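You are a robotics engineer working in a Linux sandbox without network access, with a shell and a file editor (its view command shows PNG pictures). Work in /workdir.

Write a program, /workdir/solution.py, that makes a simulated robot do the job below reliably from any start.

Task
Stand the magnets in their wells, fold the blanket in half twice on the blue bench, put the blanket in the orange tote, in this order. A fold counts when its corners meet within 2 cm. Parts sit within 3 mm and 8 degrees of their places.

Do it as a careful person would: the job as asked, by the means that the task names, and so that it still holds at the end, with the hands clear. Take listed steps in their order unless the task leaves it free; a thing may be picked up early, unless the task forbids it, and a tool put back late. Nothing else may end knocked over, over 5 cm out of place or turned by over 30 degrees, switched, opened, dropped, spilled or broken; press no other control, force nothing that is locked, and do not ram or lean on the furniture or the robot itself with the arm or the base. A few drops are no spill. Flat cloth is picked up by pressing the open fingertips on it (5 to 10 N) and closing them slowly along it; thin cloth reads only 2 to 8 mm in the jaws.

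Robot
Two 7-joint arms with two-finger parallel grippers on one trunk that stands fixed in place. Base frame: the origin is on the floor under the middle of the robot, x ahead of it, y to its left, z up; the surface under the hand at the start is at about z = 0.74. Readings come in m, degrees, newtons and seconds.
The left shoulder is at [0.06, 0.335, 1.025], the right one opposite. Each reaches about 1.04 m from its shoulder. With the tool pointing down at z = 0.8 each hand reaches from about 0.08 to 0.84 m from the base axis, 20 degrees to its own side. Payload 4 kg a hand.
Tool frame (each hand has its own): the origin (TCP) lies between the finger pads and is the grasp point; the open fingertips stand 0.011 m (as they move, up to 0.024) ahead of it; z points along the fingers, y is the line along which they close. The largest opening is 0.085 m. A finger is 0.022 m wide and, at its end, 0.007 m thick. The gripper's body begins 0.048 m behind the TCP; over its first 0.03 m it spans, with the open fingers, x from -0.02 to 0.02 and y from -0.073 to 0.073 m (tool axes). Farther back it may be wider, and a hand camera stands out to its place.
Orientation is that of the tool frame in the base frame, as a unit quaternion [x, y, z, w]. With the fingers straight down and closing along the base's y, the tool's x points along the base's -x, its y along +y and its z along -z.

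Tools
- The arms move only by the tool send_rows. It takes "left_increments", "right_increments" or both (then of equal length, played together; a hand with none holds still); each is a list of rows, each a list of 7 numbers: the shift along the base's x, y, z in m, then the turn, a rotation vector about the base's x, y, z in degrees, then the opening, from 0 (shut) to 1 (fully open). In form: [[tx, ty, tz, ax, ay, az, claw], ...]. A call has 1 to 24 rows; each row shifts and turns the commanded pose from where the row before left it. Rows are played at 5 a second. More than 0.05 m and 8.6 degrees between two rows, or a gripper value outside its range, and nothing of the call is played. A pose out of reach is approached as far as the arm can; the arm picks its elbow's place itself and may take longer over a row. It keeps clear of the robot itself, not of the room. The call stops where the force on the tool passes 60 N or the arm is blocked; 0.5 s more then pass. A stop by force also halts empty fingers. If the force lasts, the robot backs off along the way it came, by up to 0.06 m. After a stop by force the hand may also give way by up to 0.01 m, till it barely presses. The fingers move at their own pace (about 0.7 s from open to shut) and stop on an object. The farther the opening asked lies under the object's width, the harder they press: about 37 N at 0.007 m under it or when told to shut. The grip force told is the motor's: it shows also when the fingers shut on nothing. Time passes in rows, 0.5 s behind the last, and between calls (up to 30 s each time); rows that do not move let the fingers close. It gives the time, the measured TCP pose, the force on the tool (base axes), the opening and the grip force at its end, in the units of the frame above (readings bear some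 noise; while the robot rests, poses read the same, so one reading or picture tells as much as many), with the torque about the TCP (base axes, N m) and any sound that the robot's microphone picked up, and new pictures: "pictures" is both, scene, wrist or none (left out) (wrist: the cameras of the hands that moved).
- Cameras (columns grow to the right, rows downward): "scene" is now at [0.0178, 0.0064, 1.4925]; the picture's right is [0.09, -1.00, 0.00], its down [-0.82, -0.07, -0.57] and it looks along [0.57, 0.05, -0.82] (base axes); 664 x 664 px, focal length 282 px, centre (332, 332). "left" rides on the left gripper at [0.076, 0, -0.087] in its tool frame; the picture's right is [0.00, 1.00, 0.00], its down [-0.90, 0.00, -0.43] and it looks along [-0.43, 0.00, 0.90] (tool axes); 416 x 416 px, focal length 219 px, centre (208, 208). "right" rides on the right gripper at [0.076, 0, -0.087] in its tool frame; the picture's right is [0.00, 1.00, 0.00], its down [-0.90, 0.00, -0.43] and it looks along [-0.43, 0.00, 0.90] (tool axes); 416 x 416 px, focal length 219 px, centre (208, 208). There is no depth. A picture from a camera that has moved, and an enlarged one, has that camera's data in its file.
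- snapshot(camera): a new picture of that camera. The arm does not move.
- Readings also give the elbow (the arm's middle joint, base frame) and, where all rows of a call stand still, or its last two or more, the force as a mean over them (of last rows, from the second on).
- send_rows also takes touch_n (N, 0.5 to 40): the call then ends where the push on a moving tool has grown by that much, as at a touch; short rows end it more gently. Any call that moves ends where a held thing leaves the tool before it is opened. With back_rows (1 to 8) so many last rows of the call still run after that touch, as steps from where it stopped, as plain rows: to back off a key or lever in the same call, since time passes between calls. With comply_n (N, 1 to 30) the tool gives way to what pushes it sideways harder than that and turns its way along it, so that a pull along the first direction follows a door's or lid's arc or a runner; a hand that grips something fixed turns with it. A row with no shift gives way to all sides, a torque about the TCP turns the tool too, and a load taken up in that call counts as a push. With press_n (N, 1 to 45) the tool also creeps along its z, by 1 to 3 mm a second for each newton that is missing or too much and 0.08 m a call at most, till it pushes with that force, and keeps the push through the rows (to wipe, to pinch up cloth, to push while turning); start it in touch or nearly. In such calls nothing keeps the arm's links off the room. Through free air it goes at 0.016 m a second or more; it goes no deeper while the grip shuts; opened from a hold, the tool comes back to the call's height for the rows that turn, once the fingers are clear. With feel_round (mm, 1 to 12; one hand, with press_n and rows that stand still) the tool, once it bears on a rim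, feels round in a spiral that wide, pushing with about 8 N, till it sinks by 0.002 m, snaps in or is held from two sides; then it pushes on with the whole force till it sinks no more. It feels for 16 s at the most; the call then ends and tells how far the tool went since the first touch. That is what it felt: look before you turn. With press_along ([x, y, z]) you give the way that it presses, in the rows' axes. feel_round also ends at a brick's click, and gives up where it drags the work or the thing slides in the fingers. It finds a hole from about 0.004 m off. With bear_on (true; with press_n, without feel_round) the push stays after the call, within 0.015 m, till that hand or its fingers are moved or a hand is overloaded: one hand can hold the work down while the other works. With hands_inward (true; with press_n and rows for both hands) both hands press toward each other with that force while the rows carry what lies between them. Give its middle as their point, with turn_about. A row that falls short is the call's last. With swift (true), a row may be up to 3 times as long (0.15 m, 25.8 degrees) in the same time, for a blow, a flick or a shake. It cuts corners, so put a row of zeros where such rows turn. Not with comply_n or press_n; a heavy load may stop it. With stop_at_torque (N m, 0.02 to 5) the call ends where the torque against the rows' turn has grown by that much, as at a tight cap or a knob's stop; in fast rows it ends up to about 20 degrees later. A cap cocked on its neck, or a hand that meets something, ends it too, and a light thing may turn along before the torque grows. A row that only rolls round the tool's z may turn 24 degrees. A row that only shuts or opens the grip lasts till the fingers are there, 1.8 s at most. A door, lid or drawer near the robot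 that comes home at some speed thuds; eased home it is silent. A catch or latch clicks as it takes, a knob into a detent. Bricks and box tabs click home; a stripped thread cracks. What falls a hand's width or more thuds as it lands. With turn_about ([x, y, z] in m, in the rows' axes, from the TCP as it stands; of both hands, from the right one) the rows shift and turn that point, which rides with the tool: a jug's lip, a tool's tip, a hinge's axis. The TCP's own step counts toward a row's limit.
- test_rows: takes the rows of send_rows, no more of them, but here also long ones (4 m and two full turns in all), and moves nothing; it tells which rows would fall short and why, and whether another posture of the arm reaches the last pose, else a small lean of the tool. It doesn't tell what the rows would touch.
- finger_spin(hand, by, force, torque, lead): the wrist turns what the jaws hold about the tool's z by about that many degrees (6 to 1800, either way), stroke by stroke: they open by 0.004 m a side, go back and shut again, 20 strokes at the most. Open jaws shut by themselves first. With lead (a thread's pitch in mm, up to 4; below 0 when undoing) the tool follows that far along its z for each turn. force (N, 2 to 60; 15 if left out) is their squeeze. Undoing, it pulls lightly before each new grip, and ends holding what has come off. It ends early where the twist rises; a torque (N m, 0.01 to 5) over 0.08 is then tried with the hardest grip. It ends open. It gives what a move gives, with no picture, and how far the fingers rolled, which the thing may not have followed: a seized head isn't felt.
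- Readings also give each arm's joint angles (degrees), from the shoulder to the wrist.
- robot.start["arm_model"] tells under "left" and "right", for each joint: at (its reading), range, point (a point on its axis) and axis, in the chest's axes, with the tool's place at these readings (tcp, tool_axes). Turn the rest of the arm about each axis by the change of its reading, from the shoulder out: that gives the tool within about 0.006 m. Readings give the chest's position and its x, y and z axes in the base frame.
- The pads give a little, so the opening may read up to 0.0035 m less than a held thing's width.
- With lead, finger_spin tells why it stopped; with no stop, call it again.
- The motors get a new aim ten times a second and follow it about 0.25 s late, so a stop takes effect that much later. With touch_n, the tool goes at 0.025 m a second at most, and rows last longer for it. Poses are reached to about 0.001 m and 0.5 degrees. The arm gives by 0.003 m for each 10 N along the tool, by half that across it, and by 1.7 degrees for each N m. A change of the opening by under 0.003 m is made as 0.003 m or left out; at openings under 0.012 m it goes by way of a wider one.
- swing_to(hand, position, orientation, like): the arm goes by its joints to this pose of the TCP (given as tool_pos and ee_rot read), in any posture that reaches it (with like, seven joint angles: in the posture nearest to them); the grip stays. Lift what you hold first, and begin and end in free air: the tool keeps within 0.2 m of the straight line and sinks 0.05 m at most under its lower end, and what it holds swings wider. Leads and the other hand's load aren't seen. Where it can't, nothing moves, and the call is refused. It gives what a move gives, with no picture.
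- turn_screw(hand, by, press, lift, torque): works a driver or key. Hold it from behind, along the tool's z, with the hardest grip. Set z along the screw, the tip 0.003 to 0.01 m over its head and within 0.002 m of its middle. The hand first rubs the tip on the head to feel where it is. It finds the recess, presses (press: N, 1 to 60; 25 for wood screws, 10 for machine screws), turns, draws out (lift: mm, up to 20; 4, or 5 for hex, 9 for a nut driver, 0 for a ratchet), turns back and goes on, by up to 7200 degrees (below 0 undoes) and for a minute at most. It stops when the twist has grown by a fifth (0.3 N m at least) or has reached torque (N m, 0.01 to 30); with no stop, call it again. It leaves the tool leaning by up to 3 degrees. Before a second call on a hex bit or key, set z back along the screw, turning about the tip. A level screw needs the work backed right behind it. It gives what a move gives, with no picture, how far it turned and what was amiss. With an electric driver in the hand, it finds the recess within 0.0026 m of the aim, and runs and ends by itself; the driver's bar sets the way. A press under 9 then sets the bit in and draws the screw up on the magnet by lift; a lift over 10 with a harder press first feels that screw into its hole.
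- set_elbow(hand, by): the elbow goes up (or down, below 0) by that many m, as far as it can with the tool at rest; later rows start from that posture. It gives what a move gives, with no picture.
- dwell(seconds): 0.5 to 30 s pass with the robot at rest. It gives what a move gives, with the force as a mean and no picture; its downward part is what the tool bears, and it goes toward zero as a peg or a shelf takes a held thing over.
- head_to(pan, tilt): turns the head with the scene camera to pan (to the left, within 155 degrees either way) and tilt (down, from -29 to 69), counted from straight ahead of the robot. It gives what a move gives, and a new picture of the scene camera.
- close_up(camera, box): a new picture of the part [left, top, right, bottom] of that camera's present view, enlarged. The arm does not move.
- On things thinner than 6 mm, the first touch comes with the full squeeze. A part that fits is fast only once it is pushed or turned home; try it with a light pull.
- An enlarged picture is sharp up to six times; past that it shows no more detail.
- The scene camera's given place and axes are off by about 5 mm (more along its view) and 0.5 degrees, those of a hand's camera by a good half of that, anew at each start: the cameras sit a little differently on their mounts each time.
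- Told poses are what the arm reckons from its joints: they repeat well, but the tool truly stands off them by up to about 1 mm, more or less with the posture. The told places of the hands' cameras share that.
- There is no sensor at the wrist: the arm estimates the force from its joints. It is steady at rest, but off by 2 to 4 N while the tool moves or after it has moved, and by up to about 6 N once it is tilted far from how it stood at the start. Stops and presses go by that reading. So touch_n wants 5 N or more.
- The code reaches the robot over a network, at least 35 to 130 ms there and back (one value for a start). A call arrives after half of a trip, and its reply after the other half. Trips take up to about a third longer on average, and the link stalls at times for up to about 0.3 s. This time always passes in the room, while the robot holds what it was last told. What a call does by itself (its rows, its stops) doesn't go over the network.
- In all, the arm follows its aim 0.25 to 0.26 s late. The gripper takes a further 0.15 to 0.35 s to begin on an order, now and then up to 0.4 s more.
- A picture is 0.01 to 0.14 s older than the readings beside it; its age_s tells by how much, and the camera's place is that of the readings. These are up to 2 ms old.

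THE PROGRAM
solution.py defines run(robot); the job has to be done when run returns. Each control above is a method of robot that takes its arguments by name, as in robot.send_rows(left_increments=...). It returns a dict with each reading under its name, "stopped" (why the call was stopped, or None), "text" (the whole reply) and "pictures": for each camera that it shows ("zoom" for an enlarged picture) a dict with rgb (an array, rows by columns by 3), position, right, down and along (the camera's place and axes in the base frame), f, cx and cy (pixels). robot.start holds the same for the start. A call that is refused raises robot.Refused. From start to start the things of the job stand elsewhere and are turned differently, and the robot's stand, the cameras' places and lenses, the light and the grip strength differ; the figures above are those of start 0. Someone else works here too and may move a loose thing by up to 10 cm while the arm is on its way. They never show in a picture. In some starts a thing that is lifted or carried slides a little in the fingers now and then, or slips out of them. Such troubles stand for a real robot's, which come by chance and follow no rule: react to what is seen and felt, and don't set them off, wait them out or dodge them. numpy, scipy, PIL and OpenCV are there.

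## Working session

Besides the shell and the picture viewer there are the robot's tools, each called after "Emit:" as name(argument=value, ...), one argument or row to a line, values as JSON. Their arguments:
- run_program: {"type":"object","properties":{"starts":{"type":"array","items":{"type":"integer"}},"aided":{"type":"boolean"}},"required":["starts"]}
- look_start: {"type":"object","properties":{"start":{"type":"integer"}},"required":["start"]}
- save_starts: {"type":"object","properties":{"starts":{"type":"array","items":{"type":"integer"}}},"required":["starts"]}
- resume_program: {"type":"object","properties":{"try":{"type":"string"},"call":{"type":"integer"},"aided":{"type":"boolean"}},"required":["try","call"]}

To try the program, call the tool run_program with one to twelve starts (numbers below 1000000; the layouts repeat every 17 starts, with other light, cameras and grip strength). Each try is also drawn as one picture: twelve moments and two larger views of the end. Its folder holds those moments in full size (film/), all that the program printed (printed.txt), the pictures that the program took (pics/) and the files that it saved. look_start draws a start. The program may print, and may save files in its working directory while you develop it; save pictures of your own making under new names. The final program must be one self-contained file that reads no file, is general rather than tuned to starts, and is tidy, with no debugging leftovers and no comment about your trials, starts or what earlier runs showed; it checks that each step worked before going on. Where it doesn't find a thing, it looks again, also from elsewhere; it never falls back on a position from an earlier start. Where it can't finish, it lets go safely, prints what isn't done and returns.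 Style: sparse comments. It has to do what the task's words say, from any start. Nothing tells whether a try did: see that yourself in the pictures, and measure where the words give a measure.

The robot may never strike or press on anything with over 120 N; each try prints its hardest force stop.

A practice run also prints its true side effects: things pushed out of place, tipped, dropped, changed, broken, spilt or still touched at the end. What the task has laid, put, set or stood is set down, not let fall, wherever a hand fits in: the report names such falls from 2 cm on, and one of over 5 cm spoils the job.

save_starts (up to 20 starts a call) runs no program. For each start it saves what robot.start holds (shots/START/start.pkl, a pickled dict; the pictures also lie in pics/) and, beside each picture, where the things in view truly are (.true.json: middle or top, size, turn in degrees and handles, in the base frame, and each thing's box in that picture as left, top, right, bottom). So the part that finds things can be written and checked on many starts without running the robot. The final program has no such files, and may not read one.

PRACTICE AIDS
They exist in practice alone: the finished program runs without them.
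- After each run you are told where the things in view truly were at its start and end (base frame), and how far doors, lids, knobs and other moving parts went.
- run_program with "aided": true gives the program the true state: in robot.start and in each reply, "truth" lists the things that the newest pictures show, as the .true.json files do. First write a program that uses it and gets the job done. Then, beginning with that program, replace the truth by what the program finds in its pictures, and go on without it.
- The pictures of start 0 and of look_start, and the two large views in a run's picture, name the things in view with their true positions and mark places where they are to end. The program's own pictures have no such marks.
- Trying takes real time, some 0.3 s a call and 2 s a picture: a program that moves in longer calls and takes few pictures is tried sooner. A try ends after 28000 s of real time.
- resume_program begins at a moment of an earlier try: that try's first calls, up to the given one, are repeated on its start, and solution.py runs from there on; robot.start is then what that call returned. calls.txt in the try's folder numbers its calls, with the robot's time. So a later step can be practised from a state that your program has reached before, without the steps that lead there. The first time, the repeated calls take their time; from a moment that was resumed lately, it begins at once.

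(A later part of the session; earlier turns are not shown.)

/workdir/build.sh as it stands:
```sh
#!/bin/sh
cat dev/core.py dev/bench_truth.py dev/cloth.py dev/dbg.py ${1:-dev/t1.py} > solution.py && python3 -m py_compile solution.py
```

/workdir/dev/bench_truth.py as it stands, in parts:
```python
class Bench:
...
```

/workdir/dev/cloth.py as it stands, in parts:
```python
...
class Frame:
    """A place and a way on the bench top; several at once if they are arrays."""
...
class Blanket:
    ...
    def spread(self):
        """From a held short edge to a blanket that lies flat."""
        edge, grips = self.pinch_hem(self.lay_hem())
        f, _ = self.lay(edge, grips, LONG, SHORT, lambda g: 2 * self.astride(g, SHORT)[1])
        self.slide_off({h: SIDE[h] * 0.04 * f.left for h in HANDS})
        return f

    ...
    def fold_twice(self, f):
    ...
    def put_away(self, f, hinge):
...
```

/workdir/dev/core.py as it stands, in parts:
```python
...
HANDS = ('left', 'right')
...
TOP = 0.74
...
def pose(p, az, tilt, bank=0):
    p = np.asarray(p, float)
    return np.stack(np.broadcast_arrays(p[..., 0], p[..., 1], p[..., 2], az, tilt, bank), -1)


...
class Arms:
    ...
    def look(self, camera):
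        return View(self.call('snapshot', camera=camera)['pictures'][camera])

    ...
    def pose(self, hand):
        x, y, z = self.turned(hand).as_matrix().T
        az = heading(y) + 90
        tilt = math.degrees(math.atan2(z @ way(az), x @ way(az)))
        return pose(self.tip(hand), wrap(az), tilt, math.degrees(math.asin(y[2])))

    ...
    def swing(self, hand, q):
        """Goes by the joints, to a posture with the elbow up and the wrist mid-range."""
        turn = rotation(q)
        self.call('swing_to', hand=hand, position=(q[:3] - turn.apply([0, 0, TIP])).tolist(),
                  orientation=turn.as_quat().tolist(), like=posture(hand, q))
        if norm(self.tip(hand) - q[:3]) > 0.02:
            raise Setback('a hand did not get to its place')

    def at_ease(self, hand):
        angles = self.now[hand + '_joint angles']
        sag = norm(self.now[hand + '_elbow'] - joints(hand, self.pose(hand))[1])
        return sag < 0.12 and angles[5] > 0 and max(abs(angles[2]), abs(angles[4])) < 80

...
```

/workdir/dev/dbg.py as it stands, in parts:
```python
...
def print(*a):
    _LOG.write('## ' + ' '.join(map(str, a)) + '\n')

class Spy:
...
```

```bash
cd /workdir; sed -n 420,600p dev/cloth.py; for f in bench_truth.py dbg.py t1.py t3.py chk_plan.py lg.sh sum.sh; do echo "--- $f"; cat dev/$f; done
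```

```text
                span = self.stretch(SHORT + 0.02)
                print('edge', span)
                if SHORT - 0.095 < span < SHORT:
                    return
                holder = OTHER[holder]
                self.leave_to(holder)
            else:
                arms.claw[OTHER[holder]] = 1.0
                arms.go(OTHER[holder], self.rest_pose(OTHER[holder]))
        raise Setback('could not get hold of a short edge')

    # Looking at the flat blanket

    def reach(self, goals):
        """Takes empty hands to their poses, by way of their rests if they are in each other's way."""
        arms = self.arms
        for h in HANDS:
            arms.claw[h] = 1.0
        goals = {h: goals.get(h, self.rest_pose(h)) for h in HANDS}
        cramped = [h for h in HANDS if not arms.at_ease(h)]
        direct = arms.room(arms.route({h: [goals[h]] for h in HANDS}))
        if cramped or direct.min() < min(0.04, direct[0] - 0.005, direct[-1] - 0.005):
            for h in sorted(HANDS, key=lambda h: -arms.room(arms.route({h: [self.rest_pose(h)]})).min()):
                (arms.swing if h in cramped else arms.go)(h, self.rest_pose(h))
        pictures = arms.glide({h: [goals[h]] for h in HANDS}, pictures='wrist')['pictures']
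        return {h: View(pictures[h]) if h in pictures else arms.look(h) for h in HANDS}

    def inspect(self, centre, height):
        """The outline from above, by the hand that gets there more easily."""
        hand = min(HANDS, key=lambda h: easiest(h, at(centre, TOP + height), tilts=(0, 70))[1])
        view = self.reach({hand: self.eye(hand, centre - 0.05 * way(outward(hand, centre)), height)})[hand]
        return Outline(view, self.bench, centre)

    def corners(self, outlines, f, ends=(1, -1)):
        """The corners on each hand's side, at the given ends of the piece, and whether all lie flat."""
        found = {h: [outlines[h].corner(way(f.az + SIDE[h] * (90 - 45 * e))) for e in ends] for h in HANDS}
        print('corners', [(c[0][:2], c[2]) for h in HANDS for c in found[h]])
        return {h: at([c[0] for c in found[h]], TOP) for h in HANDS}, all(c[2] for h in HANDS for c in found[h])

    # Folding

    def lay_hem(self):
        """Draws the hanging blanket's lower end flat on the bench and lets go; gives the place of that hem."""
        arms, f, width, hang = self.arms, self.stage, self.span() - 0.008, LONG - 0.035
        stations = [(LAID + 0.07, hang + 0.03, 50), (LAID - 0.06, hang - 0.06, 45), (LAID - 0.18, hang - 0.18, 35)]
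        for _ in range(3):
            pictures = self.carry(f, width, stations, f.az, step=0.035, pictures='wrist')['pictures']
            outlines = {h: Outline(View(pictures[h]), self.bench, f(LAID, SIDE[h] * SHORT / 2), 0.12) for h in HANDS}
            corners, flat = self.corners(outlines, f, [1])
            if flat and norm(corners['left'] - corners['right']) > SHORT - 0.015:
                break
        else:
            raise Setback('the hem does not lie flat')
        self.carry(f, width, [(0, 0.17, 25), (0.06, 0.09, 25), (0.1, 0.02, 25)], f.az, step=0.03)
        arms.grip(HANDS, JAWS)
        arms.glide({h: [moved(arms.pose(h), 0.1 * UP)] for h in HANDS})
        return line(corners['left'][0], corners['right'][0])

    def pinch_hem(self, edge):
        """Takes the two corners of a flat short edge."""
        for _ in range(3):
            spots = {h: edge(0, SIDE[h] * SHORT / 2) for h in HANDS}
            views = self.reach({h: self.eye(h, spots[h], 0.1, edge.az) for h in HANDS})
            corners, flat = self.corners({h: Outline(views[h], self.bench, spots[h], 0.14) for h in HANDS}, edge, [1])
            edge = line(corners['left'][0], corners['right'][0])
            grips = {h: easiest(h, corners[h][0] - HEM * edge.ahead - SIDE[h] * BITE * edge.left, edge.az, 20, (10, 40))[0]
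                     for h in HANDS}
            if self.pinch(grips, outer={h: SIDE[h] * edge.left for h in HANDS}):
                return edge.shifted(-HEM), grips
            self.arms.grip(HANDS, JAWS)
        raise Setback('could not pinch the corners')

    def lay(self, start, grips, length, width, outlook):
        """Lifts what the hands have pinched and draws it out flat at a good place; gives that place."""
        f, sign = self.plan_laying(start, grips, length, width, outlook)
        track = self.track(start, grips, f, sign, length)[0]
        for part, step in ((track[:4], 0.04), (track[4:], 0.03)):
            self.arms.glide({h: [p[h] for p in part] for h in HANDS}, step=step, rest=2)
            self.check_hold()
        return f, sign

    def slide_off(self, ways):
        """Opens the fingers a little and draws them off the cloth, which lays the pleats flat."""
        arms = self.arms
        arms.grip(ways, 0.03)
        arms.glide({h: [moved(arms.pose(h), d + up * UP) for up in (0, 0.08)] for h, d in ways.items()}, step=0.025)

    def spread(self):
        """From a held short edge to a blanket that lies flat."""
        edge, grips = self.pinch_hem(self.lay_hem())
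        f, _ = self.lay(edge, grips, LONG, SHORT, lambda g: 2 * self.astride(g, SHORT)[1])
        self.slide_off({h: SIDE[h] * 0.04 * f.left for h in HANDS})
        return f

    def fold(self, f, corners, length, trust, outlook):
        """Lifts the piece by its crease, so that the halves hang together, and lays it down again."""
        f, width = crease(corners, trust)
        hover = {h: moved(q, (0.6 * length - 0.1) * UP) for h, q in self.astride(f, width)[0].items()}
        views = self.reach(hover)
        corners, flat = self.corners({h: Outline(views[h], self.bench, f.origin) for h in HANDS}, f)
        f, width = crease(corners, trust)
        print('crease', f.origin, f.az, width)
        grips = self.astride(f, width)[0]
        if not self.pinch(grips, STROKE):
            raise Setback('could not pinch the crease')
        f, sign = self.lay(f, grips, length / 2, width, outlook)
        self.slide_off({h: -sign * 0.045 * f.ahead for h in HANDS})
        return f, sign

    def measure(self, f, length, width):
        """The corners of the piece, which must lie flat and be of the given size."""
        outline = self.inspect(f.origin, 0.1 + 0.45 * max(length, width))
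        corners, flat = self.corners({h: outline for h in HANDS}, f)
        print('size', [norm(corners[h][0] - corners[h][1]) for h in HANDS], norm(corners['left'] - corners['right']), outline.area / length / width)
        return corners

    def fold_twice(self, f):
        corners = self.measure(f, LONG, SHORT)
        f, sign = self.fold(f, corners, LONG, {h: 1 for h in HANDS}, lambda g: 2 * self.across(g).min(0))
        turn = (90, -90)[self.across(f).argmin()]
        hinge = sign * turn // 90
        f = Frame(f.origin, f.az + turn)
        corners = self.measure(f, SHORT, LONG / 2)
        f, _ = self.fold(f, corners, SHORT, {h: 0.4 if SIDE[h] == hinge else 1 for h in HANDS},
                         lambda g: 2 * self.handle(g, hinge)[1])
        corners = self.measure(f, SHORT / 2, LONG / 2)
        return crease(corners, {h: 1 for h in HANDS})[0], hinge

    # Into the tote

    def handle(self, f, hinge):
        """The best pose of the right hand for pinching the packet's closed short side, and its cost."""
        spot = f(0, hinge * (LONG / 4 - 0.036))
        q, cost = zip(*(easiest('right', spot, f.az + turn, 10, (-20, 40)) for turn in (0, 180)))
        return np.where((cost[0] < cost[1])[..., None], *q), np.minimum(*cost)

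    def put_away(self, f, hinge):
        arms, tote = self.arms, Frame(self.bench.origin + 0.0275 * self.bench.ahead, heading(self.bench.ahead))
        q = self.handle(f, hinge)[0]
        self.reach({'right': moved(q, 0.08 * UP)})
        if not self.pinch({'right': q}, outer={'right': hinge * f.left}):
            raise Setback('could not pinch the packet')
        hang = LONG / 2 - 0.036
        tracks = [[easiest('right', tote(a, 0, up + 0.006), tote.az + turn, 10, (-20, 30), bank=15 * min(int(up / 0.03), 4))
                   for a, up in trail(LONG / 4, hang)] for turn in (90, -90)]
        track = [p for p, _ in min(tracks, key=lambda t: sum(c for _, c in t))]
        lifted = easiest('right', at(f.origin, TOP + hang + 0.09), q[3], q[4], (-20, 60), bank=45)[0]
        arms.go('right', lifted, moved(track[0], 0.06 * UP), step=0.035, rest=3, pictures='scene')
        arms.go('right', *track, step=0.03, pictures='both')
        self.slide_off({'right': -0.02 * tote.ahead})
        self.reach({'right': self.eye('right', tote.origin, 0.2)})
--- bench_truth.py


class Bench:
    def __init__(self, tote):
        self.ahead = way(tote['yaw'] + 90.0); self.left = np.cross(UP, self.ahead); self.origin = at(tote['centre'], TOP)
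        self.middle = self.origin + 0.42 * self.left
        u, v = np.meshgrid(np.arange(-0.2, 0.42, 0.015), np.arange(0.13, 0.7, 0.015))
        self.spots = self.origin + u.reshape(-1, 1) * self.ahead + v.reshape(-1, 1) * self.left

    def room(self, p):
        u, v = (p[..., :3] - self.origin) @ self.ahead, (p[..., :3] - self.origin) @ self.left
        return np.minimum.reduce([u + 0.21, 0.42 - u, v - 0.118, 0.71 - v])

    def headroom(self, centres, radii):
        v = (centres - self.origin) @ self.left
        floor = TOP + np.where(v - radii < 0.118, 0.036, 0) + np.where(v + radii > 0.71, 0.13, 0)
        return (centres[..., 2] - radii - floor).min(-1)
--- dbg.py


import time as _time, traceback as _tb, builtins as _bi, json as _json
np.set_printoptions(precision=3, suppress=True, linewidth=220)
_LOG = open('log.txt', 'w', buffering=1)
def print(*a):
    _LOG.write('## ' + ' '.join(map(str, a)) + '\n')

class Spy:
    def __init__(s, robot):
        s.r = robot; s.start = robot.start; s.Refused = robot.Refused; s.n = 0; s.truth = {}; s.note(robot.start); s.t0 = _time.time(); s.last = None
    def note(s, r):
        for t in r.get('truth') or []: s.truth[t['name']] = t
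    def corners(s): return np.array(s.truth['blanket']['own_corners'])
    def __getattr__(s, name):
        def f(**k):
            r = getattr(s.r, name)(**k); s.n += 1; s.note(r)
            who = '<'.join(x.name for x in _tb.extract_stack()[::-1] if x.name not in ('f', 'call', 'play', 'glide', 'go', '<module>', 'run', '<listcomp>', '<dictcomp>'))
            who = '<'.join(who.split('<')[:3])
            line = f'[{s.n}] {name} {who} t={r.get("time")} real={_time.time()-s.t0:.0f} {"+".join(r.get("pictures") or {})}'
            if 'time' in r:
                for h in HANDS:
                    if h + '_increments' in k or k.get('hand') == h:
                        tip = np.array(r[h + '_tool_pos']) + Rotation.from_quat(r[h + '_ee_rot']).apply([0, 0, TIP])
                        line += f' | {h[0]} {tip} F{r[h+"_ft_force"]} gap {r[h+"_finger_gap"]} g{r[h+"_grasp_force"]} q{np.round(r[h+"_joint angles"]).astype(int)}'
            _LOG.write(line + '\n')
            for l in r['text'].split('\n'):
                if not l.startswith(('left_', 'right_', 'time', 'chest', 'head pan', 'left joints', 'right joints', 'taken', 'stops so far')): _LOG.write('     > ' + l[:200] + '\n')
            if 'blanket' in s.truth and s.truth['blanket']['own_corners'] != s.last:
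                s.last = s.truth['blanket']['own_corners']
                _LOG.write(f'     c {s.last} open {s.truth["blanket"]["lies_open"]} top {s.truth["blanket"]["top_z"]}\n')
            return r
        return f
--- t1.py

def run(robot):
    robot = Spy(robot)
    try:
        arms = Arms(robot)
        bench = Bench(robot.truth['tote'])
        t=_time.time()
        b = Blanket(arms, bench)
        print('plan', _time.time()-t, b.axis, b.take_heading, b.flaps.origin, b.flaps.az, b.keeper, b.crease.origin, b.crease.az)
        for h in HANDS: arms.swing(h, b.rest_pose(h))
        b.hold_short_edge()
        arms.look('scene')
        b.lay_out()
    except Exception:
        print(_tb.format_exc())
        arms.look('scene')
--- t3.py

def run(robot):
    robot = Spy(robot)
    try:
        arms = Arms(robot)
        arms.look('scene')
        bench = Bench(dict(centre=[0.52,-0.265,0.756], yaw=-90))
        b = Blanket(arms, bench)
        arms.claw = {h: 0 for h in HANDS}
        b.sheet = f = Frame(np.array([0.61, 0.11, TOP]), 0.0)
        b.carry(f, b.span() - 0.008, SPREAD, step=0.035)
        arms.grip(HANDS, JAWS)
        arms.glide({h: [moved(arms.pose(h), 0.025 * UP), moved(arms.pose(h), 0.12 * UP + 0.12 * f.ahead)] for h in HANDS})
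        b.put_away(*b.fold_twice())
    except Exception:
        print(_tb.format_exc())
        arms.look('scene')
--- chk_plan.py
import sys, json, time, pickle
src=''.join(open('/workdir/dev/'+f).read() for f in ('core.py','bench_truth.py','cloth.py'))
exec(src)
np.set_printoptions(precision=2,suppress=True,linewidth=200)
def show(tr):
    for h in HANDS: print('      ',h[0],' '.join('%.2f(%d,%d,%d)'%(norm(joints(h,p[h])[0]-SHOULDER[h]),wrap(p[h][3]-outward(h,joints(h,p[h])[0])),p[h][4],p[h][5]) for p in tr))
    print('       clr',np.array([clearance(p) for p in tr]))
for s in map(int,sys.argv[1:] or [0,2,3,4,5,1,7,9,14,15]):
    T={t['name']:t for t in (lambda d: d if isinstance(d,list) else d['things'])(json.load(open(f'/workdir/shots/{s}/pics/000_scene.true.json')))}
    bench=Bench(T['tote']); t=time.time()
    print('=====',s)
    b=Blanket(None,bench)
    uv=lambda p: np.array([(p-bench.origin)@bench.ahead,(p-bench.origin)@bench.left])
    H=heading(bench.ahead)
    e=b.stage.shifted(LAID-HEM)
    gr={h: easiest(h, e(0,SIDE[h]*(SHORT/2-BITE)), e.az, 20, (10, 40))[0] for h in HANDS}
    f,sign=b.plan_laying(e,gr,LONG,SHORT,lambda g: 2 * b.astride(g, SHORT)[1])
    print('  stage',uv(b.stage.origin),b.stage.az-H,'sheet',uv(f.origin),f.az-H); show([gr]+b.track(e,gr,f,sign,LONG)[0])
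    gr=b.astride(f,SHORT)[0]
    g,sign=b.plan_laying(f,gr,LONG/2,SHORT,lambda f: 2*b.across(f).min(0))
    print('  fold1',uv(g.origin),g.az-H,sign, b.across(g)); show([gr]+b.track(f,gr,g,sign,LONG/2)[0])
    turn=(90,-90)[b.across(g).argmin()]; hinge=sign*turn//90
    k=Frame(g.origin,g.az+turn)
    gr=b.astride(k,LONG/2)[0]
    g2,sign=b.plan_laying(k,gr,SHORT/2,LONG/2,lambda f: 2*b.handle(f,hinge)[1])
    print('  fold2',k.az-H,uv(g2.origin),g2.az-H,sign,'%.1fs'%(time.time()-t), b.handle(g2,hinge)); show([gr]+b.track(k,gr,g2,sign,SHORT/2)[0])
--- lg.sh
#!/bin/sh
sed -e 's/send_rows //; s/<_run_code//; s/<_run_module_as_main//; s/real=[0-9]*//; s/ q\[[^]]*\]//g; s/np.float64//g; s/array//g; s/F\[[^]]*\] //g' runs/$1*/log.txt | cut -c1-${2:-170}
--- sum.sh
#!/bin/sh
# usage: sum.sh run-prefix
for d in runs/$1_start*; do echo "== $d"; grep -E '^## |Setback|Error|out of reach' $d/log.txt | grep -v -E '^## (Trace|plan)|raise ' | cut -c1-${2:-200}; done
```

```bash
cd /workdir; cat > dev/t3.py <<'EOF'

def run(robot):
    robot = Spy(robot)
    try:
        arms = Arms(robot)
        arms.look('scene')
        bench = Bench(dict(centre=[0.52,-0.265,0.756], yaw=-90))
        b = Blanket(arms, bench)
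        arms.claw = {h: 0 for h in HANDS}
        print('stage', b.stage.origin, b.stage.az, arms.pose('left'), arms.pose('right'), [arms.at_ease(h) for h in HANDS])
        for h in HANDS:
            if not arms.at_ease(h): arms.swing(h, arms.pose(h))
        b.put_away(*b.fold_twice(b.spread()))
    except Exception:
        print(_tb.format_exc())
    arms.look('scene')
EOF
./build.sh dev/t3.py
```

```text
(no output)
```

Emit:
resume_program(
  try="007_start1",
  call=73,
  aided=true,
)

```text
start 1: the program ran to its end; ended at 220 s after 3 calls; force stops 0; side effects: spark blanket is still touched; picture: runs/021_start1/film.png
truly, at the start (base frame, m): magnet middle [0.575, -0.422, 0.757], turned 58.0 degrees; magnet middle [0.352, -0.42, 0.757], turned 84.0 degrees; magnet middle [0.464, -0.437, 0.757], turned -59.0 degrees; magnet middle [0.646, -0.451, 0.757], turned -143.0 degrees; magnet middle [0.78, -0.303, 0.757], turned -150.0 degrees; blanket middle [0.621, 0.149, 0.76], its own corners [[0.463, 0.176, 0.741], [0.582, 0.106, 0.741], [0.682, 0.225, 0.746], [0.626, 0.102, 0.741]], 23% lying open; blue bench top [0.625, 0.234, 0.74], turned 90.0 degrees; orange tote top [0.548, -0.265, 0.744], turned -90.0 degrees; spool washer middle [0.56, -0.585, 0.745], turned -90.0 degrees; small wire spool middle [0.45, -0.628, 0.769], turned -90.0 degrees; tote middle [0.52, -0.265, 0.756], turned -90.0 degrees; brake disc middle [0.56, -0.66, 0.745], turned -90.0 degrees; brake spring middle [0.61, -0.725, 0.75], turned -90.0 degrees; wing nut middle [0.61, -0.795, 0.75], turned -90.0 degrees
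truly, at the end (base frame, m): magnet middle [0.575, -0.422, 0.757], turned 58.0 degrees; magnet middle [0.352, -0.42, 0.757], turned 84.0 degrees; magnet middle [0.464, -0.437, 0.757], turned -59.0 degrees; magnet middle [0.646, -0.451, 0.757], turned -143.0 degrees; magnet middle [0.78, -0.303, 0.757], turned -150.0 degrees; blanket middle [0.598, 0.092, 1.096], its own corners [[0.626, -0.083, 0.872], [0.597, 0.262, 0.856], [0.633, 0.209, 1.307], [0.586, -0.075, 1.301]], 8% lying open; blue bench top [0.625, 0.234, 0.74], turned 90.0 degrees; orange tote top [0.548, -0.265, 0.744], turned -90.0 degrees
```

```bash
cd /workdir; sh dev/lg.sh 021 230
```

```text
[1] snapshot look t=None  scene
     c [[0.652, -0.073, 0.872], [0.594, 0.262, 0.856], [0.633, 0.209, 1.307], [0.586, -0.075, 1.301]] open 0.09 top 1.321
## stage 0.160141505673024
## stage [0.365 0.135 0.74 ] -7.5 [  0.61    0.234   1.29  -12.638  55.156   0.137] [ 0.61  -0.062  1.29  28.322 54.783 -0.059] [True, False]
## Traceback (most recent call last):
  File "solution.py", line 206, in call
    reply = getattr(self.robot, name)(**arguments)
  File "solution.py", line 918, in f
    r = getattr(s.r, name)(**k); s.n += 1; s.note(r)
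           ~~~~~~~~~~~~^^
Refused: it found no way there; nothing moved

The above exception was the direct cause of the following exception:

Traceback (most recent call last):
  File "solution.py", line 946, in run
    if not arms.at_ease(h): arms.swing(h, arms.pose(h))
                            ~~~~~~~~~~^^^^^^^^^^^^^^^^^
  File "solution.py", line 301, in swing
    self.call('swing_to', hand=hand, position=(q[:3] - turn.apply([0, 0, TIP])).tolist(),
    ~~~~~~~~~^^^^^^^^^^^^^^^^^^^^^^^^^^^^^^^^^^^^^^^^^^^^^^^^^^^^^^^^^^^^^^^^^^^^^^^^^^^^
  File "solution.py", line 208, in call
    raise Setback(f'{name} was refused: {refusal}') from refusal
<run_path>.Setback: swing_to was refused: it found no way there; nothing moved

[2] snapshot look t=None  scene
     c [[0.628, -0.082, 0.871], [0.597, 0.262, 0.856], [0.633, 0.209, 1.307], [0.586, -0.075, 1.301]] open 0.08 top 1.321
```

```bash
cd /workdir; cat > dev/t3.py <<'EOF'

def run(robot):
    robot = Spy(robot)
    try:
        arms = Arms(robot)
        arms.look('scene')
        bench = Bench(dict(centre=[0.52,-0.265,0.756], yaw=-90))
        b = Blanket(arms, bench)
        arms.claw = {h: 0 for h in HANDS}
        b.stage = Frame(np.array([0.46, 0.125, TOP]), 0.0)
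        b.put_away(*b.fold_twice(b.spread()))
    except Exception:
        print(_tb.format_exc())
    arms.look('scene')
EOF
./build.sh dev/t3.py
```

```text
(no output)
```

Emit:
resume_program(
  try="007_start1",
  call=73,
  aided=true,
)

```text
start 1: the program ran to its end; ended at 369 s after 46 calls; force stops 0; side effects: none; picture: runs/022_start1/film.png
truly, at the start (base frame, m): magnet middle [0.575, -0.422, 0.757], turned 58.0 degrees; magnet middle [0.352, -0.42, 0.757], turned 84.0 degrees; magnet middle [0.464, -0.437, 0.757], turned -59.0 degrees; magnet middle [0.646, -0.451, 0.757], turned -143.0 degrees; magnet middle [0.78, -0.303, 0.757], turned -150.0 degrees; blanket middle [0.621, 0.149, 0.76], its own corners [[0.463, 0.176, 0.741], [0.582, 0.106, 0.741], [0.682, 0.225, 0.746], [0.626, 0.102, 0.741]], 23% lying open; blue bench top [0.625, 0.234, 0.74], turned 90.0 degrees; orange tote top [0.548, -0.265, 0.744], turned -90.0 degrees; spool washer middle [0.56, -0.585, 0.745], turned -90.0 degrees; small wire spool middle [0.45, -0.628, 0.769], turned -90.0 degrees; tote middle [0.52, -0.265, 0.756], turned -90.0 degrees; brake disc middle [0.56, -0.66, 0.745], turned -90.0 degrees; brake spring middle [0.61, -0.725, 0.75], turned -90.0 degrees; wing nut middle [0.61, -0.795, 0.75], turned -90.0 degrees
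truly, at the end (base frame, m): magnet middle [0.575, -0.422, 0.757], turned 58.0 degrees; magnet middle [0.352, -0.42, 0.757], turned 84.0 degrees; magnet middle [0.464, -0.437, 0.757], turned -59.0 degrees; magnet middle [0.646, -0.451, 0.757], turned -143.0 degrees; magnet middle [0.78, -0.303, 0.757], turned -150.0 degrees; blanket middle [0.537, -0.268, 0.755], its own corners [[0.651, -0.377, 0.746], [0.676, -0.242, 0.791], [0.532, -0.369, 0.781], [0.529, -0.377, 0.772]], 31% lying open; blue bench top [0.625, 0.234, 0.74], turned 90.0 degrees; orange tote top [0.548, -0.265, 0.744], turned -90.0 degrees; tote middle [0.52, -0.265, 0.756], turned -90.0 degrees; firebrick liner middle [0.64, 0.474, 0.803], turned -90.0 degrees; firebrick liner middle [0.64, 0.526, 0.803], turned -90.0 degrees; flue top middle [0.5, 0.497, 0.75], turned -90.0 degrees; liner comb middle [0.64, 0.5, 0.752], turned -90.0 degrees; fire grate middle [0.38, 0.5, 0.752], turned 0.0 degrees; burner foot plate middle [0.525, 0.675, 0.746], turned -90.0 degrees; spool washer middle [0.56, -0.585, 0.745], turned -90.0 degrees
```

```bash
cd /workdir; sh dev/lg.sh 022 230
```

```text
[1] snapshot look t=None  scene
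     c [[0.652, -0.072, 0.872], [0.594, 0.262, 0.856], [0.633, 0.209, 1.307], [0.586, -0.075, 1.301]] open 0.09 top 1.321
## stage 0.160141505673024
[2] carry<lay_hem<spread t=224.6  right+left | l [0.54  0.269 0.995] gap 0.0017 g30.3 | r [ 0.54  -0.021  0.995] gap 0.002 g4.5
     c [[0.734, -0.041, 0.741], [0.726, 0.314, 0.744], [0.576, 0.254, 0.991], [0.518, -0.02, 1.015]] open 0.45 top 1.026
## corners [(([0.726, 0.312]), True), (([ 0.735, -0.039]), True)]
[3] carry<lay_hem<spread t=227.7   | l [0.561 0.269 0.76 ] gap 0.0017 g30.8 | r [ 0.56 -0.02  0.76] gap 0.002 g4.6
     c [[0.733, -0.041, 0.741], [0.727, 0.314, 0.744], [0.589, 0.249, 0.743], [0.544, -0.02, 0.785]] open 0.61 top 0.792
[4] grip<lay_hem<spread t=229.3   | l [0.561 0.269 0.76 ] gap 0.0585 g0.0 | r [ 0.561 -0.02   0.76 ] gap 0.0575 g0.1
     c [[0.733, -0.041, 0.741], [0.727, 0.314, 0.744], [0.592, 0.25, 0.744], [0.575, 0.0, 0.785]] open 0.61 top 0.785
[5] lay_hem<spread t=231.0   | l [0.56  0.269 0.86 ] gap 0.0585 g0.0 | r [ 0.561 -0.02   0.861] gap 0.0581 g0.0
     c [[0.733, -0.041, 0.741], [0.727, 0.314, 0.744], [0.592, 0.25, 0.744], [0.592, -0.033, 0.76]] open 0.61 top 0.772
[6] reach<pinch_hem<spread t=233.6   | l [0.534 0.495 1.06 ] gap 0.0853 g0.0
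[7] swing_to swing<reach<pinch_hem t=245.2   | r [ 0.556 -0.276  1.06 ] gap 0.0581 g0.1
[8] reach<pinch_hem<spread t=247.9  right+left | l [0.696 0.31  0.839] gap 0.0853 g0.0 | r [ 0.705 -0.038  0.84 ] gap 0.0853 g0.0
## corners [(([0.728, 0.313]), True), (([ 0.736, -0.039]), True)]
[9] pinch<pinch_hem<spread t=249.7   | l [0.712 0.301 0.744] gap 0.0585 g0.0 | r [ 0.72  -0.029  0.744] gap 0.0585 g0.1
[10] pinch<pinch_hem<spread t=254.2   | l [0.716 0.273 0.745] gap 0.0031 g12.6 | r [ 0.722 -0.003  0.745] gap 0.0024 g30.8
     c [[0.737, -0.004, 0.741], [0.725, 0.274, 0.745], [0.598, 0.249, 0.745], [0.597, -0.031, 0.759]] open 0.57 top 0.772
[11] pinch<pinch_hem<spread t=255.3   | l [0.713 0.273 0.761] gap 0.0027 g11.2 | r [ 0.719 -0.     0.761] gap 0.0024 g30.5
     c [[0.734, -0.001, 0.757], [0.722, 0.273, 0.761], [0.598, 0.249, 0.745], [0.597, -0.031, 0.759]] open 0.57 top 0.778
## laying 0.6232605775310496 [0.59 0.12 0.74] -6.172791703280339 1
[12] lay<spread t=261.0   | l [0.908 0.223 1.219] gap 0.0027 g11.8 | r [ 0.879 -0.048  1.219] gap 0.0024 g30.9
     c [[0.893, -0.047, 1.228], [0.916, 0.222, 1.225], [0.886, 0.257, 0.769], [0.858, -0.084, 0.778]] open 0.16 top 1.24
[13] lay<spread t=266.5   | l [0.427 0.274 0.785] gap 0.0027 g11.6 | r [0.398 0.004 0.786] gap 0.0024 g30.6
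     c [[0.413, 0.001, 0.782], [0.436, 0.274, 0.782], [0.813, 0.276, 0.741], [0.772, -0.077, 0.741]] open 0.82 top 0.802
[14] lay<spread t=268.0   | l [0.387 0.279 0.752] gap 0.0027 g11.8 | r [0.358 0.008 0.752] gap 0.0024 g31.4
     c [[0.372, 0.006, 0.747], [0.396, 0.278, 0.748], [0.777, 0.284, 0.741], [0.738, -0.07, 0.741]] open 0.82 top 0.777
[15] grip<slide_off<spread t=269.4   | l [0.387 0.279 0.752] gap 0.0296 g0.1 | r [0.358 0.008 0.752] gap 0.0303 g0.1
     c [[0.372, 0.0, 0.743], [0.401, 0.296, 0.746], [0.778, 0.284, 0.741], [0.738, -0.07, 0.741]] open 0.82 top 0.777
[16] slide_off<spread t=271.6   | l [0.391 0.319 0.832] gap 0.0296 g0.0 | r [ 0.353 -0.031  0.832] gap 0.0303 g0.1
     c [[0.367, -0.014, 0.743], [0.407, 0.305, 0.744], [0.778, 0.284, 0.741], [0.739, -0.069, 0.741]] open 0.89 top 0.759
[17] reach<inspect<measure t=274.5  right+left | l [0.516 0.15  1.052] gap 0.0853 g0.1 | r [ 0.557 -0.276  1.06 ] gap 0.0847 g0.1
## corners [(([0.779, 0.282]), True), (([0.361, 0.318]), True), (([ 0.738, -0.068]), True), (([ 0.362, -0.021]), False)]
## size [(0.4194609455077804), (0.37876214062356284)] [0.352 0.339] 0.8734924012158055
[18] reach<fold<fold_twice t=278.0  right+left | l [0.572 0.276 0.921] gap 0.0853 g0.0 | r [ 0.547 -0.02   0.922] gap 0.0847 g0.1
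## corners [(([0.778, 0.281]), True), (([0.358, 0.317]), True), (([ 0.736, -0.066]), True), (([ 0.325, -0.019]), True)]
## crease [0.549 0.128 0.74 ] -5.887580376283584 0.34386573410270144
[19] pinch<fold<fold_twice t=280.4   | l [0.565 0.275 0.738] gap 0.0853 g0.1 | r [ 0.533 -0.019  0.738] gap 0.0847 g0.0
[20] pinch<fold<fold_twice t=287.5   | l [0.567 0.275 0.744] gap 0.0075 g25.6 | r [ 0.534 -0.018  0.744] gap 0.0116 g27.1
     c [[0.388, -0.024, 0.743], [0.451, 0.301, 0.743], [0.742, 0.291, 0.741], [0.705, -0.064, 0.741]] open 0.74 top 0.759
[21] pinch<fold<fold_twice t=289.2   | l [0.564 0.275 0.762] gap 0.0037 g31.1 | r [ 0.533 -0.02   0.763] gap 0.0044 g4.7
     c [[0.394, -0.027, 0.743], [0.451, 0.301, 0.743], [0.734, 0.289, 0.741], [0.696, -0.064, 0.741]] open 0.72 top 0.778
## laying 0.29537684565448397 [0.545 0.135 0.74 ] -5.887580376283584 -1
[22] lay<fold<fold_twice t=296.2   | l [0.374 0.301 0.97 ] gap 0.0037 g30.5 | r [0.343 0.007 0.97 ] gap 0.0044 g4.8
     c [[0.311, -0.013, 0.751], [0.339, 0.322, 0.751], [0.39, 0.331, 0.799], [0.346, -0.019, 0.797]] open 0.08 top 0.985
[23] lay<fold<fold_twice t=300.6   | l [0.647 0.273 0.752] gap 0.0037 g30.9 | r [ 0.617 -0.021  0.751] gap 0.0037 g30.2
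     c [[0.395, -0.03, 0.744], [0.432, 0.321, 0.752], [0.51, 0.323, 0.741], [0.467, -0.028, 0.741]] open 0.51 top 0.768
[24] grip<slide_off<fold t=301.9   | l [0.647 0.273 0.752] gap 0.0296 g0.0 | r [ 0.617 -0.021  0.751] gap 0.0296 g0.1
     c [[0.394, -0.03, 0.744], [0.432, 0.321, 0.752], [0.511, 0.323, 0.741], [0.466, -0.028, 0.741]] open 0.53 top 0.774
[25] slide_off<fold<fold_twice t=304.3   | l [0.692 0.269 0.832] gap 0.0296 g0.1 | r [ 0.662 -0.026  0.832] gap 0.0296 g0.0
     c [[0.405, -0.022, 0.743], [0.464, 0.324, 0.753], [0.529, 0.325, 0.741], [0.473, -0.025, 0.741]] open 0.54 top 0.766
[26] reach<inspect<measure t=307.8  right+left | l [0.472 0.165 0.997] gap 0.0853 g0.0 | r [ 0.557 -0.276  1.06 ] gap 0.0853 g0.0
## corners [(([ 0.651, -0.057]), True), (([0.71 , 0.292]), True), (([ 0.408, -0.02 ]), True), (([0.466, 0.315]), False)]
## size [(0.3539298652875972), (0.3396563871059483)] [0.247 0.245] 1.0639969604863224
[27] reach<fold<fold_twice t=311.3  right+left | l [0.654 0.114 0.849] gap 0.0853 g0.0 | r [0.46  0.145 0.85 ] gap 0.0853 g0.0
## corners [(([ 0.647, -0.06 ]), True), (([0.713, 0.296]), True), (([ 0.407, -0.022]), True), (([0.467, 0.331]), True)]
## crease [0.558 0.135 0.74 ] -99.54684194743726 0.24530019057361396
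[28] pinch<fold<fold_twice t=313.3   | l [0.656 0.118 0.738] gap 0.0853 g0.0 | r [0.462 0.152 0.739] gap 0.0853 g0.1
[29] pinch<fold<fold_twice t=323.4   | l [0.658 0.116 0.746] gap 0.0065 g15.3 | r [0.463 0.154 0.749] gap 0.0027 g31.0
     c [[0.421, 0.019, 0.744], [0.464, 0.287, 0.752], [0.541, 0.298, 0.741], [0.495, 0.003, 0.741]] open 0.43 top 0.774
[30] pinch<fold<fold_twice t=324.6   | l [0.656 0.119 0.763] gap 0.0061 g13.8 | r [0.462 0.151 0.767] gap 0.0024 g30.2
     c [[0.424, 0.015, 0.744], [0.458, 0.279, 0.752], [0.539, 0.299, 0.741], [0.498, 0.001, 0.741]] open 0.42 top 0.783
## laying 0.17290744816936837 [0.5  0.12 0.74] -92.04684194743726 1
[31] lay<fold<fold_twice t=328.7   | l [ 0.593 -0.041  0.91 ] gap 0.0061 g13.6 | r [ 0.396 -0.034  0.91 ] gap 0.0027 g30.9
     c [[0.384, -0.045, 0.761], [0.387, -0.01, 0.774], [0.558, 0.046, 0.741], [0.525, -0.001, 0.741]] open 0.11 top 0.928
[32] lay<fold<fold_twice t=332.6   | l [0.601 0.174 0.752] gap 0.0061 g14.4 | r [0.403 0.181 0.752] gap 0.0027 g31.3
     c [[0.386, 0.043, 0.741], [0.413, 0.088, 0.741], [0.555, 0.097, 0.741], [0.548, 0.025, 0.741]] open 0.26 top 0.776
[33] grip<slide_off<fold t=334.2   | l [0.601 0.174 0.752] gap 0.0299 g0.1 | r [0.403 0.181 0.753] gap 0.0296 g0.0
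     c [[0.386, 0.043, 0.741], [0.413, 0.087, 0.741], [0.554, 0.097, 0.741], [0.548, 0.025, 0.741]] open 0.28 top 0.789
[34] slide_off<fold<fold_twice t=336.9   | l [0.603 0.219 0.833] gap 0.0299 g0.0 | r [0.405 0.226 0.833] gap 0.0296 g0.1
     c [[0.398, 0.05, 0.741], [0.421, 0.095, 0.741], [0.565, 0.115, 0.741], [0.557, 0.034, 0.741]] open 0.3 top 0.792
[35] reach<inspect<measure t=340.8  right+left | l [0.428 0.155 0.945] gap 0.0853 g0.0 | r [ 0.556 -0.276  1.059] gap 0.0853 g0.1
## corners [(([0.682, 0.086]), False), (([0.638, 0.235]), True), (([0.4  , 0.053]), True), (([0.389, 0.219]), True)]
## size [(0.15612279202536747), (0.1665860031044474)] [0.283 0.25 ] 1.234066869300912
[36] reach<put_away t=344.6  right+left | l [0.533 0.496 1.06 ] gap 0.0853 g0.1 | r [0.607 0.158 0.82 ] gap 0.0853 g0.0
[37] pinch<put_away t=346.2   | r [0.638 0.161 0.747] gap 0.0585 g0.6
     c [[0.399, 0.049, 0.741], [0.421, 0.095, 0.741], [0.563, 0.116, 0.741], [0.558, 0.037, 0.741]] open 0.3 top 0.792
[38] pinch<put_away t=350.1   | r [0.613 0.159 0.754] gap 0.0051 g21.3
     c [[0.413, 0.044, 0.741], [0.431, 0.092, 0.741], [0.57, 0.119, 0.741], [0.572, 0.045, 0.741]] open 0.27 top 0.795
[39] pinch<put_away t=351.3   | r [0.609 0.157 0.771] gap 0.0051 g20.9
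     c [[0.41, 0.044, 0.741], [0.429, 0.092, 0.741], [0.568, 0.12, 0.741], [0.568, 0.045, 0.741]] open 0.27 top 0.804
[40] put_away t=356.8   | r [ 0.735 -0.265  1.03 ] gap 0.0051 g21.1
     c [[0.69, -0.304, 0.816], [0.76, -0.311, 0.763], [0.754, -0.371, 0.955], [0.703, -0.357, 0.92]] open 0.07 top 1.078
[41] put_away t=357.9  scene | r [ 0.735 -0.264  1.03 ] gap 0.0051 g20.9
     c [[0.687, -0.306, 0.816], [0.767, -0.312, 0.764], [0.754, -0.371, 0.956], [0.703, -0.356, 0.92]] open 0.08 top 1.078
[42] put_away t=361.9  scene+right | r [ 0.467 -0.265  0.759] gap 0.0051 g20.8
     c [[0.651, -0.377, 0.746], [0.676, -0.243, 0.792], [0.531, -0.369, 0.782], [0.528, -0.377, 0.772]] open 0.28 top 0.807
[43] grip<slide_off<put_away t=363.3   | r [ 0.466 -0.265  0.758] gap 0.0299 g0.1
     c [[0.651, -0.377, 0.746], [0.676, -0.242, 0.791], [0.532, -0.369, 0.781], [0.529, -0.377, 0.772]] open 0.3 top 0.8
[44] slide_off<put_away t=365.5   | r [ 0.447 -0.265  0.839] gap 0.0299 g0.1
[45] reach<put_away t=369.0  right+left | l [0.534 0.495 1.06 ] gap 0.0853 g0.0 | r [ 0.518 -0.269  0.94 ] gap 0.0847 g0.1
[46] snapshot look t=None  scene
```

```bash
cd /workdir; ls runs/022_start1/pics | grep png; cat dev/mont.py
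```

```text
099_scene.png
100_scene.png
101_left.png
101_right.png
108_left.png
108_right.png
119_left.png
119_right.png
120_left.png
120_right.png
130_left.png
130_right.png
131_left.png
131_right.png
141_left.png
141_right.png
142_left.png
142_right.png
148_scene.png
149_right.png
149_scene.png
152_left.png
152_right.png
153_scene.png
import sys
from PIL import Image, ImageDraw
def mont(files, out, cols=4, size=480):
    rows=(len(files)+cols-1)//cols
    W=Image.new('RGB',(cols*size,rows*size))
    for i,f in enumerate(files):
        im=Image.open(f).convert('RGB'); im.thumbnail((size,size)) if max(im.size)>size else None
        k=size/max(im.size); im=im.resize((int(im.size[0]*k),int(im.size[1]*k)),Image.LANCZOS)
        ImageDraw.Draw(im).text((4,4),f.split('/')[-1],fill='red')
        W.paste(im,((i%cols)*size,(i//cols)*size))
    W.save(out)
if __name__=='__main__':
    mont(sys.argv[4:],sys.argv[1],int(sys.argv[2]),int(sys.argv[3]))
```

```bash
cd /workdir; P=runs/022_start1/pics; python3 dev/mont.py v/m.png 3 500 $P/108_left.png $P/119_left.png $P/120_left.png $P/120_right.png $P/130_left.png $P/141_left.png
```

```text
(no output)
```

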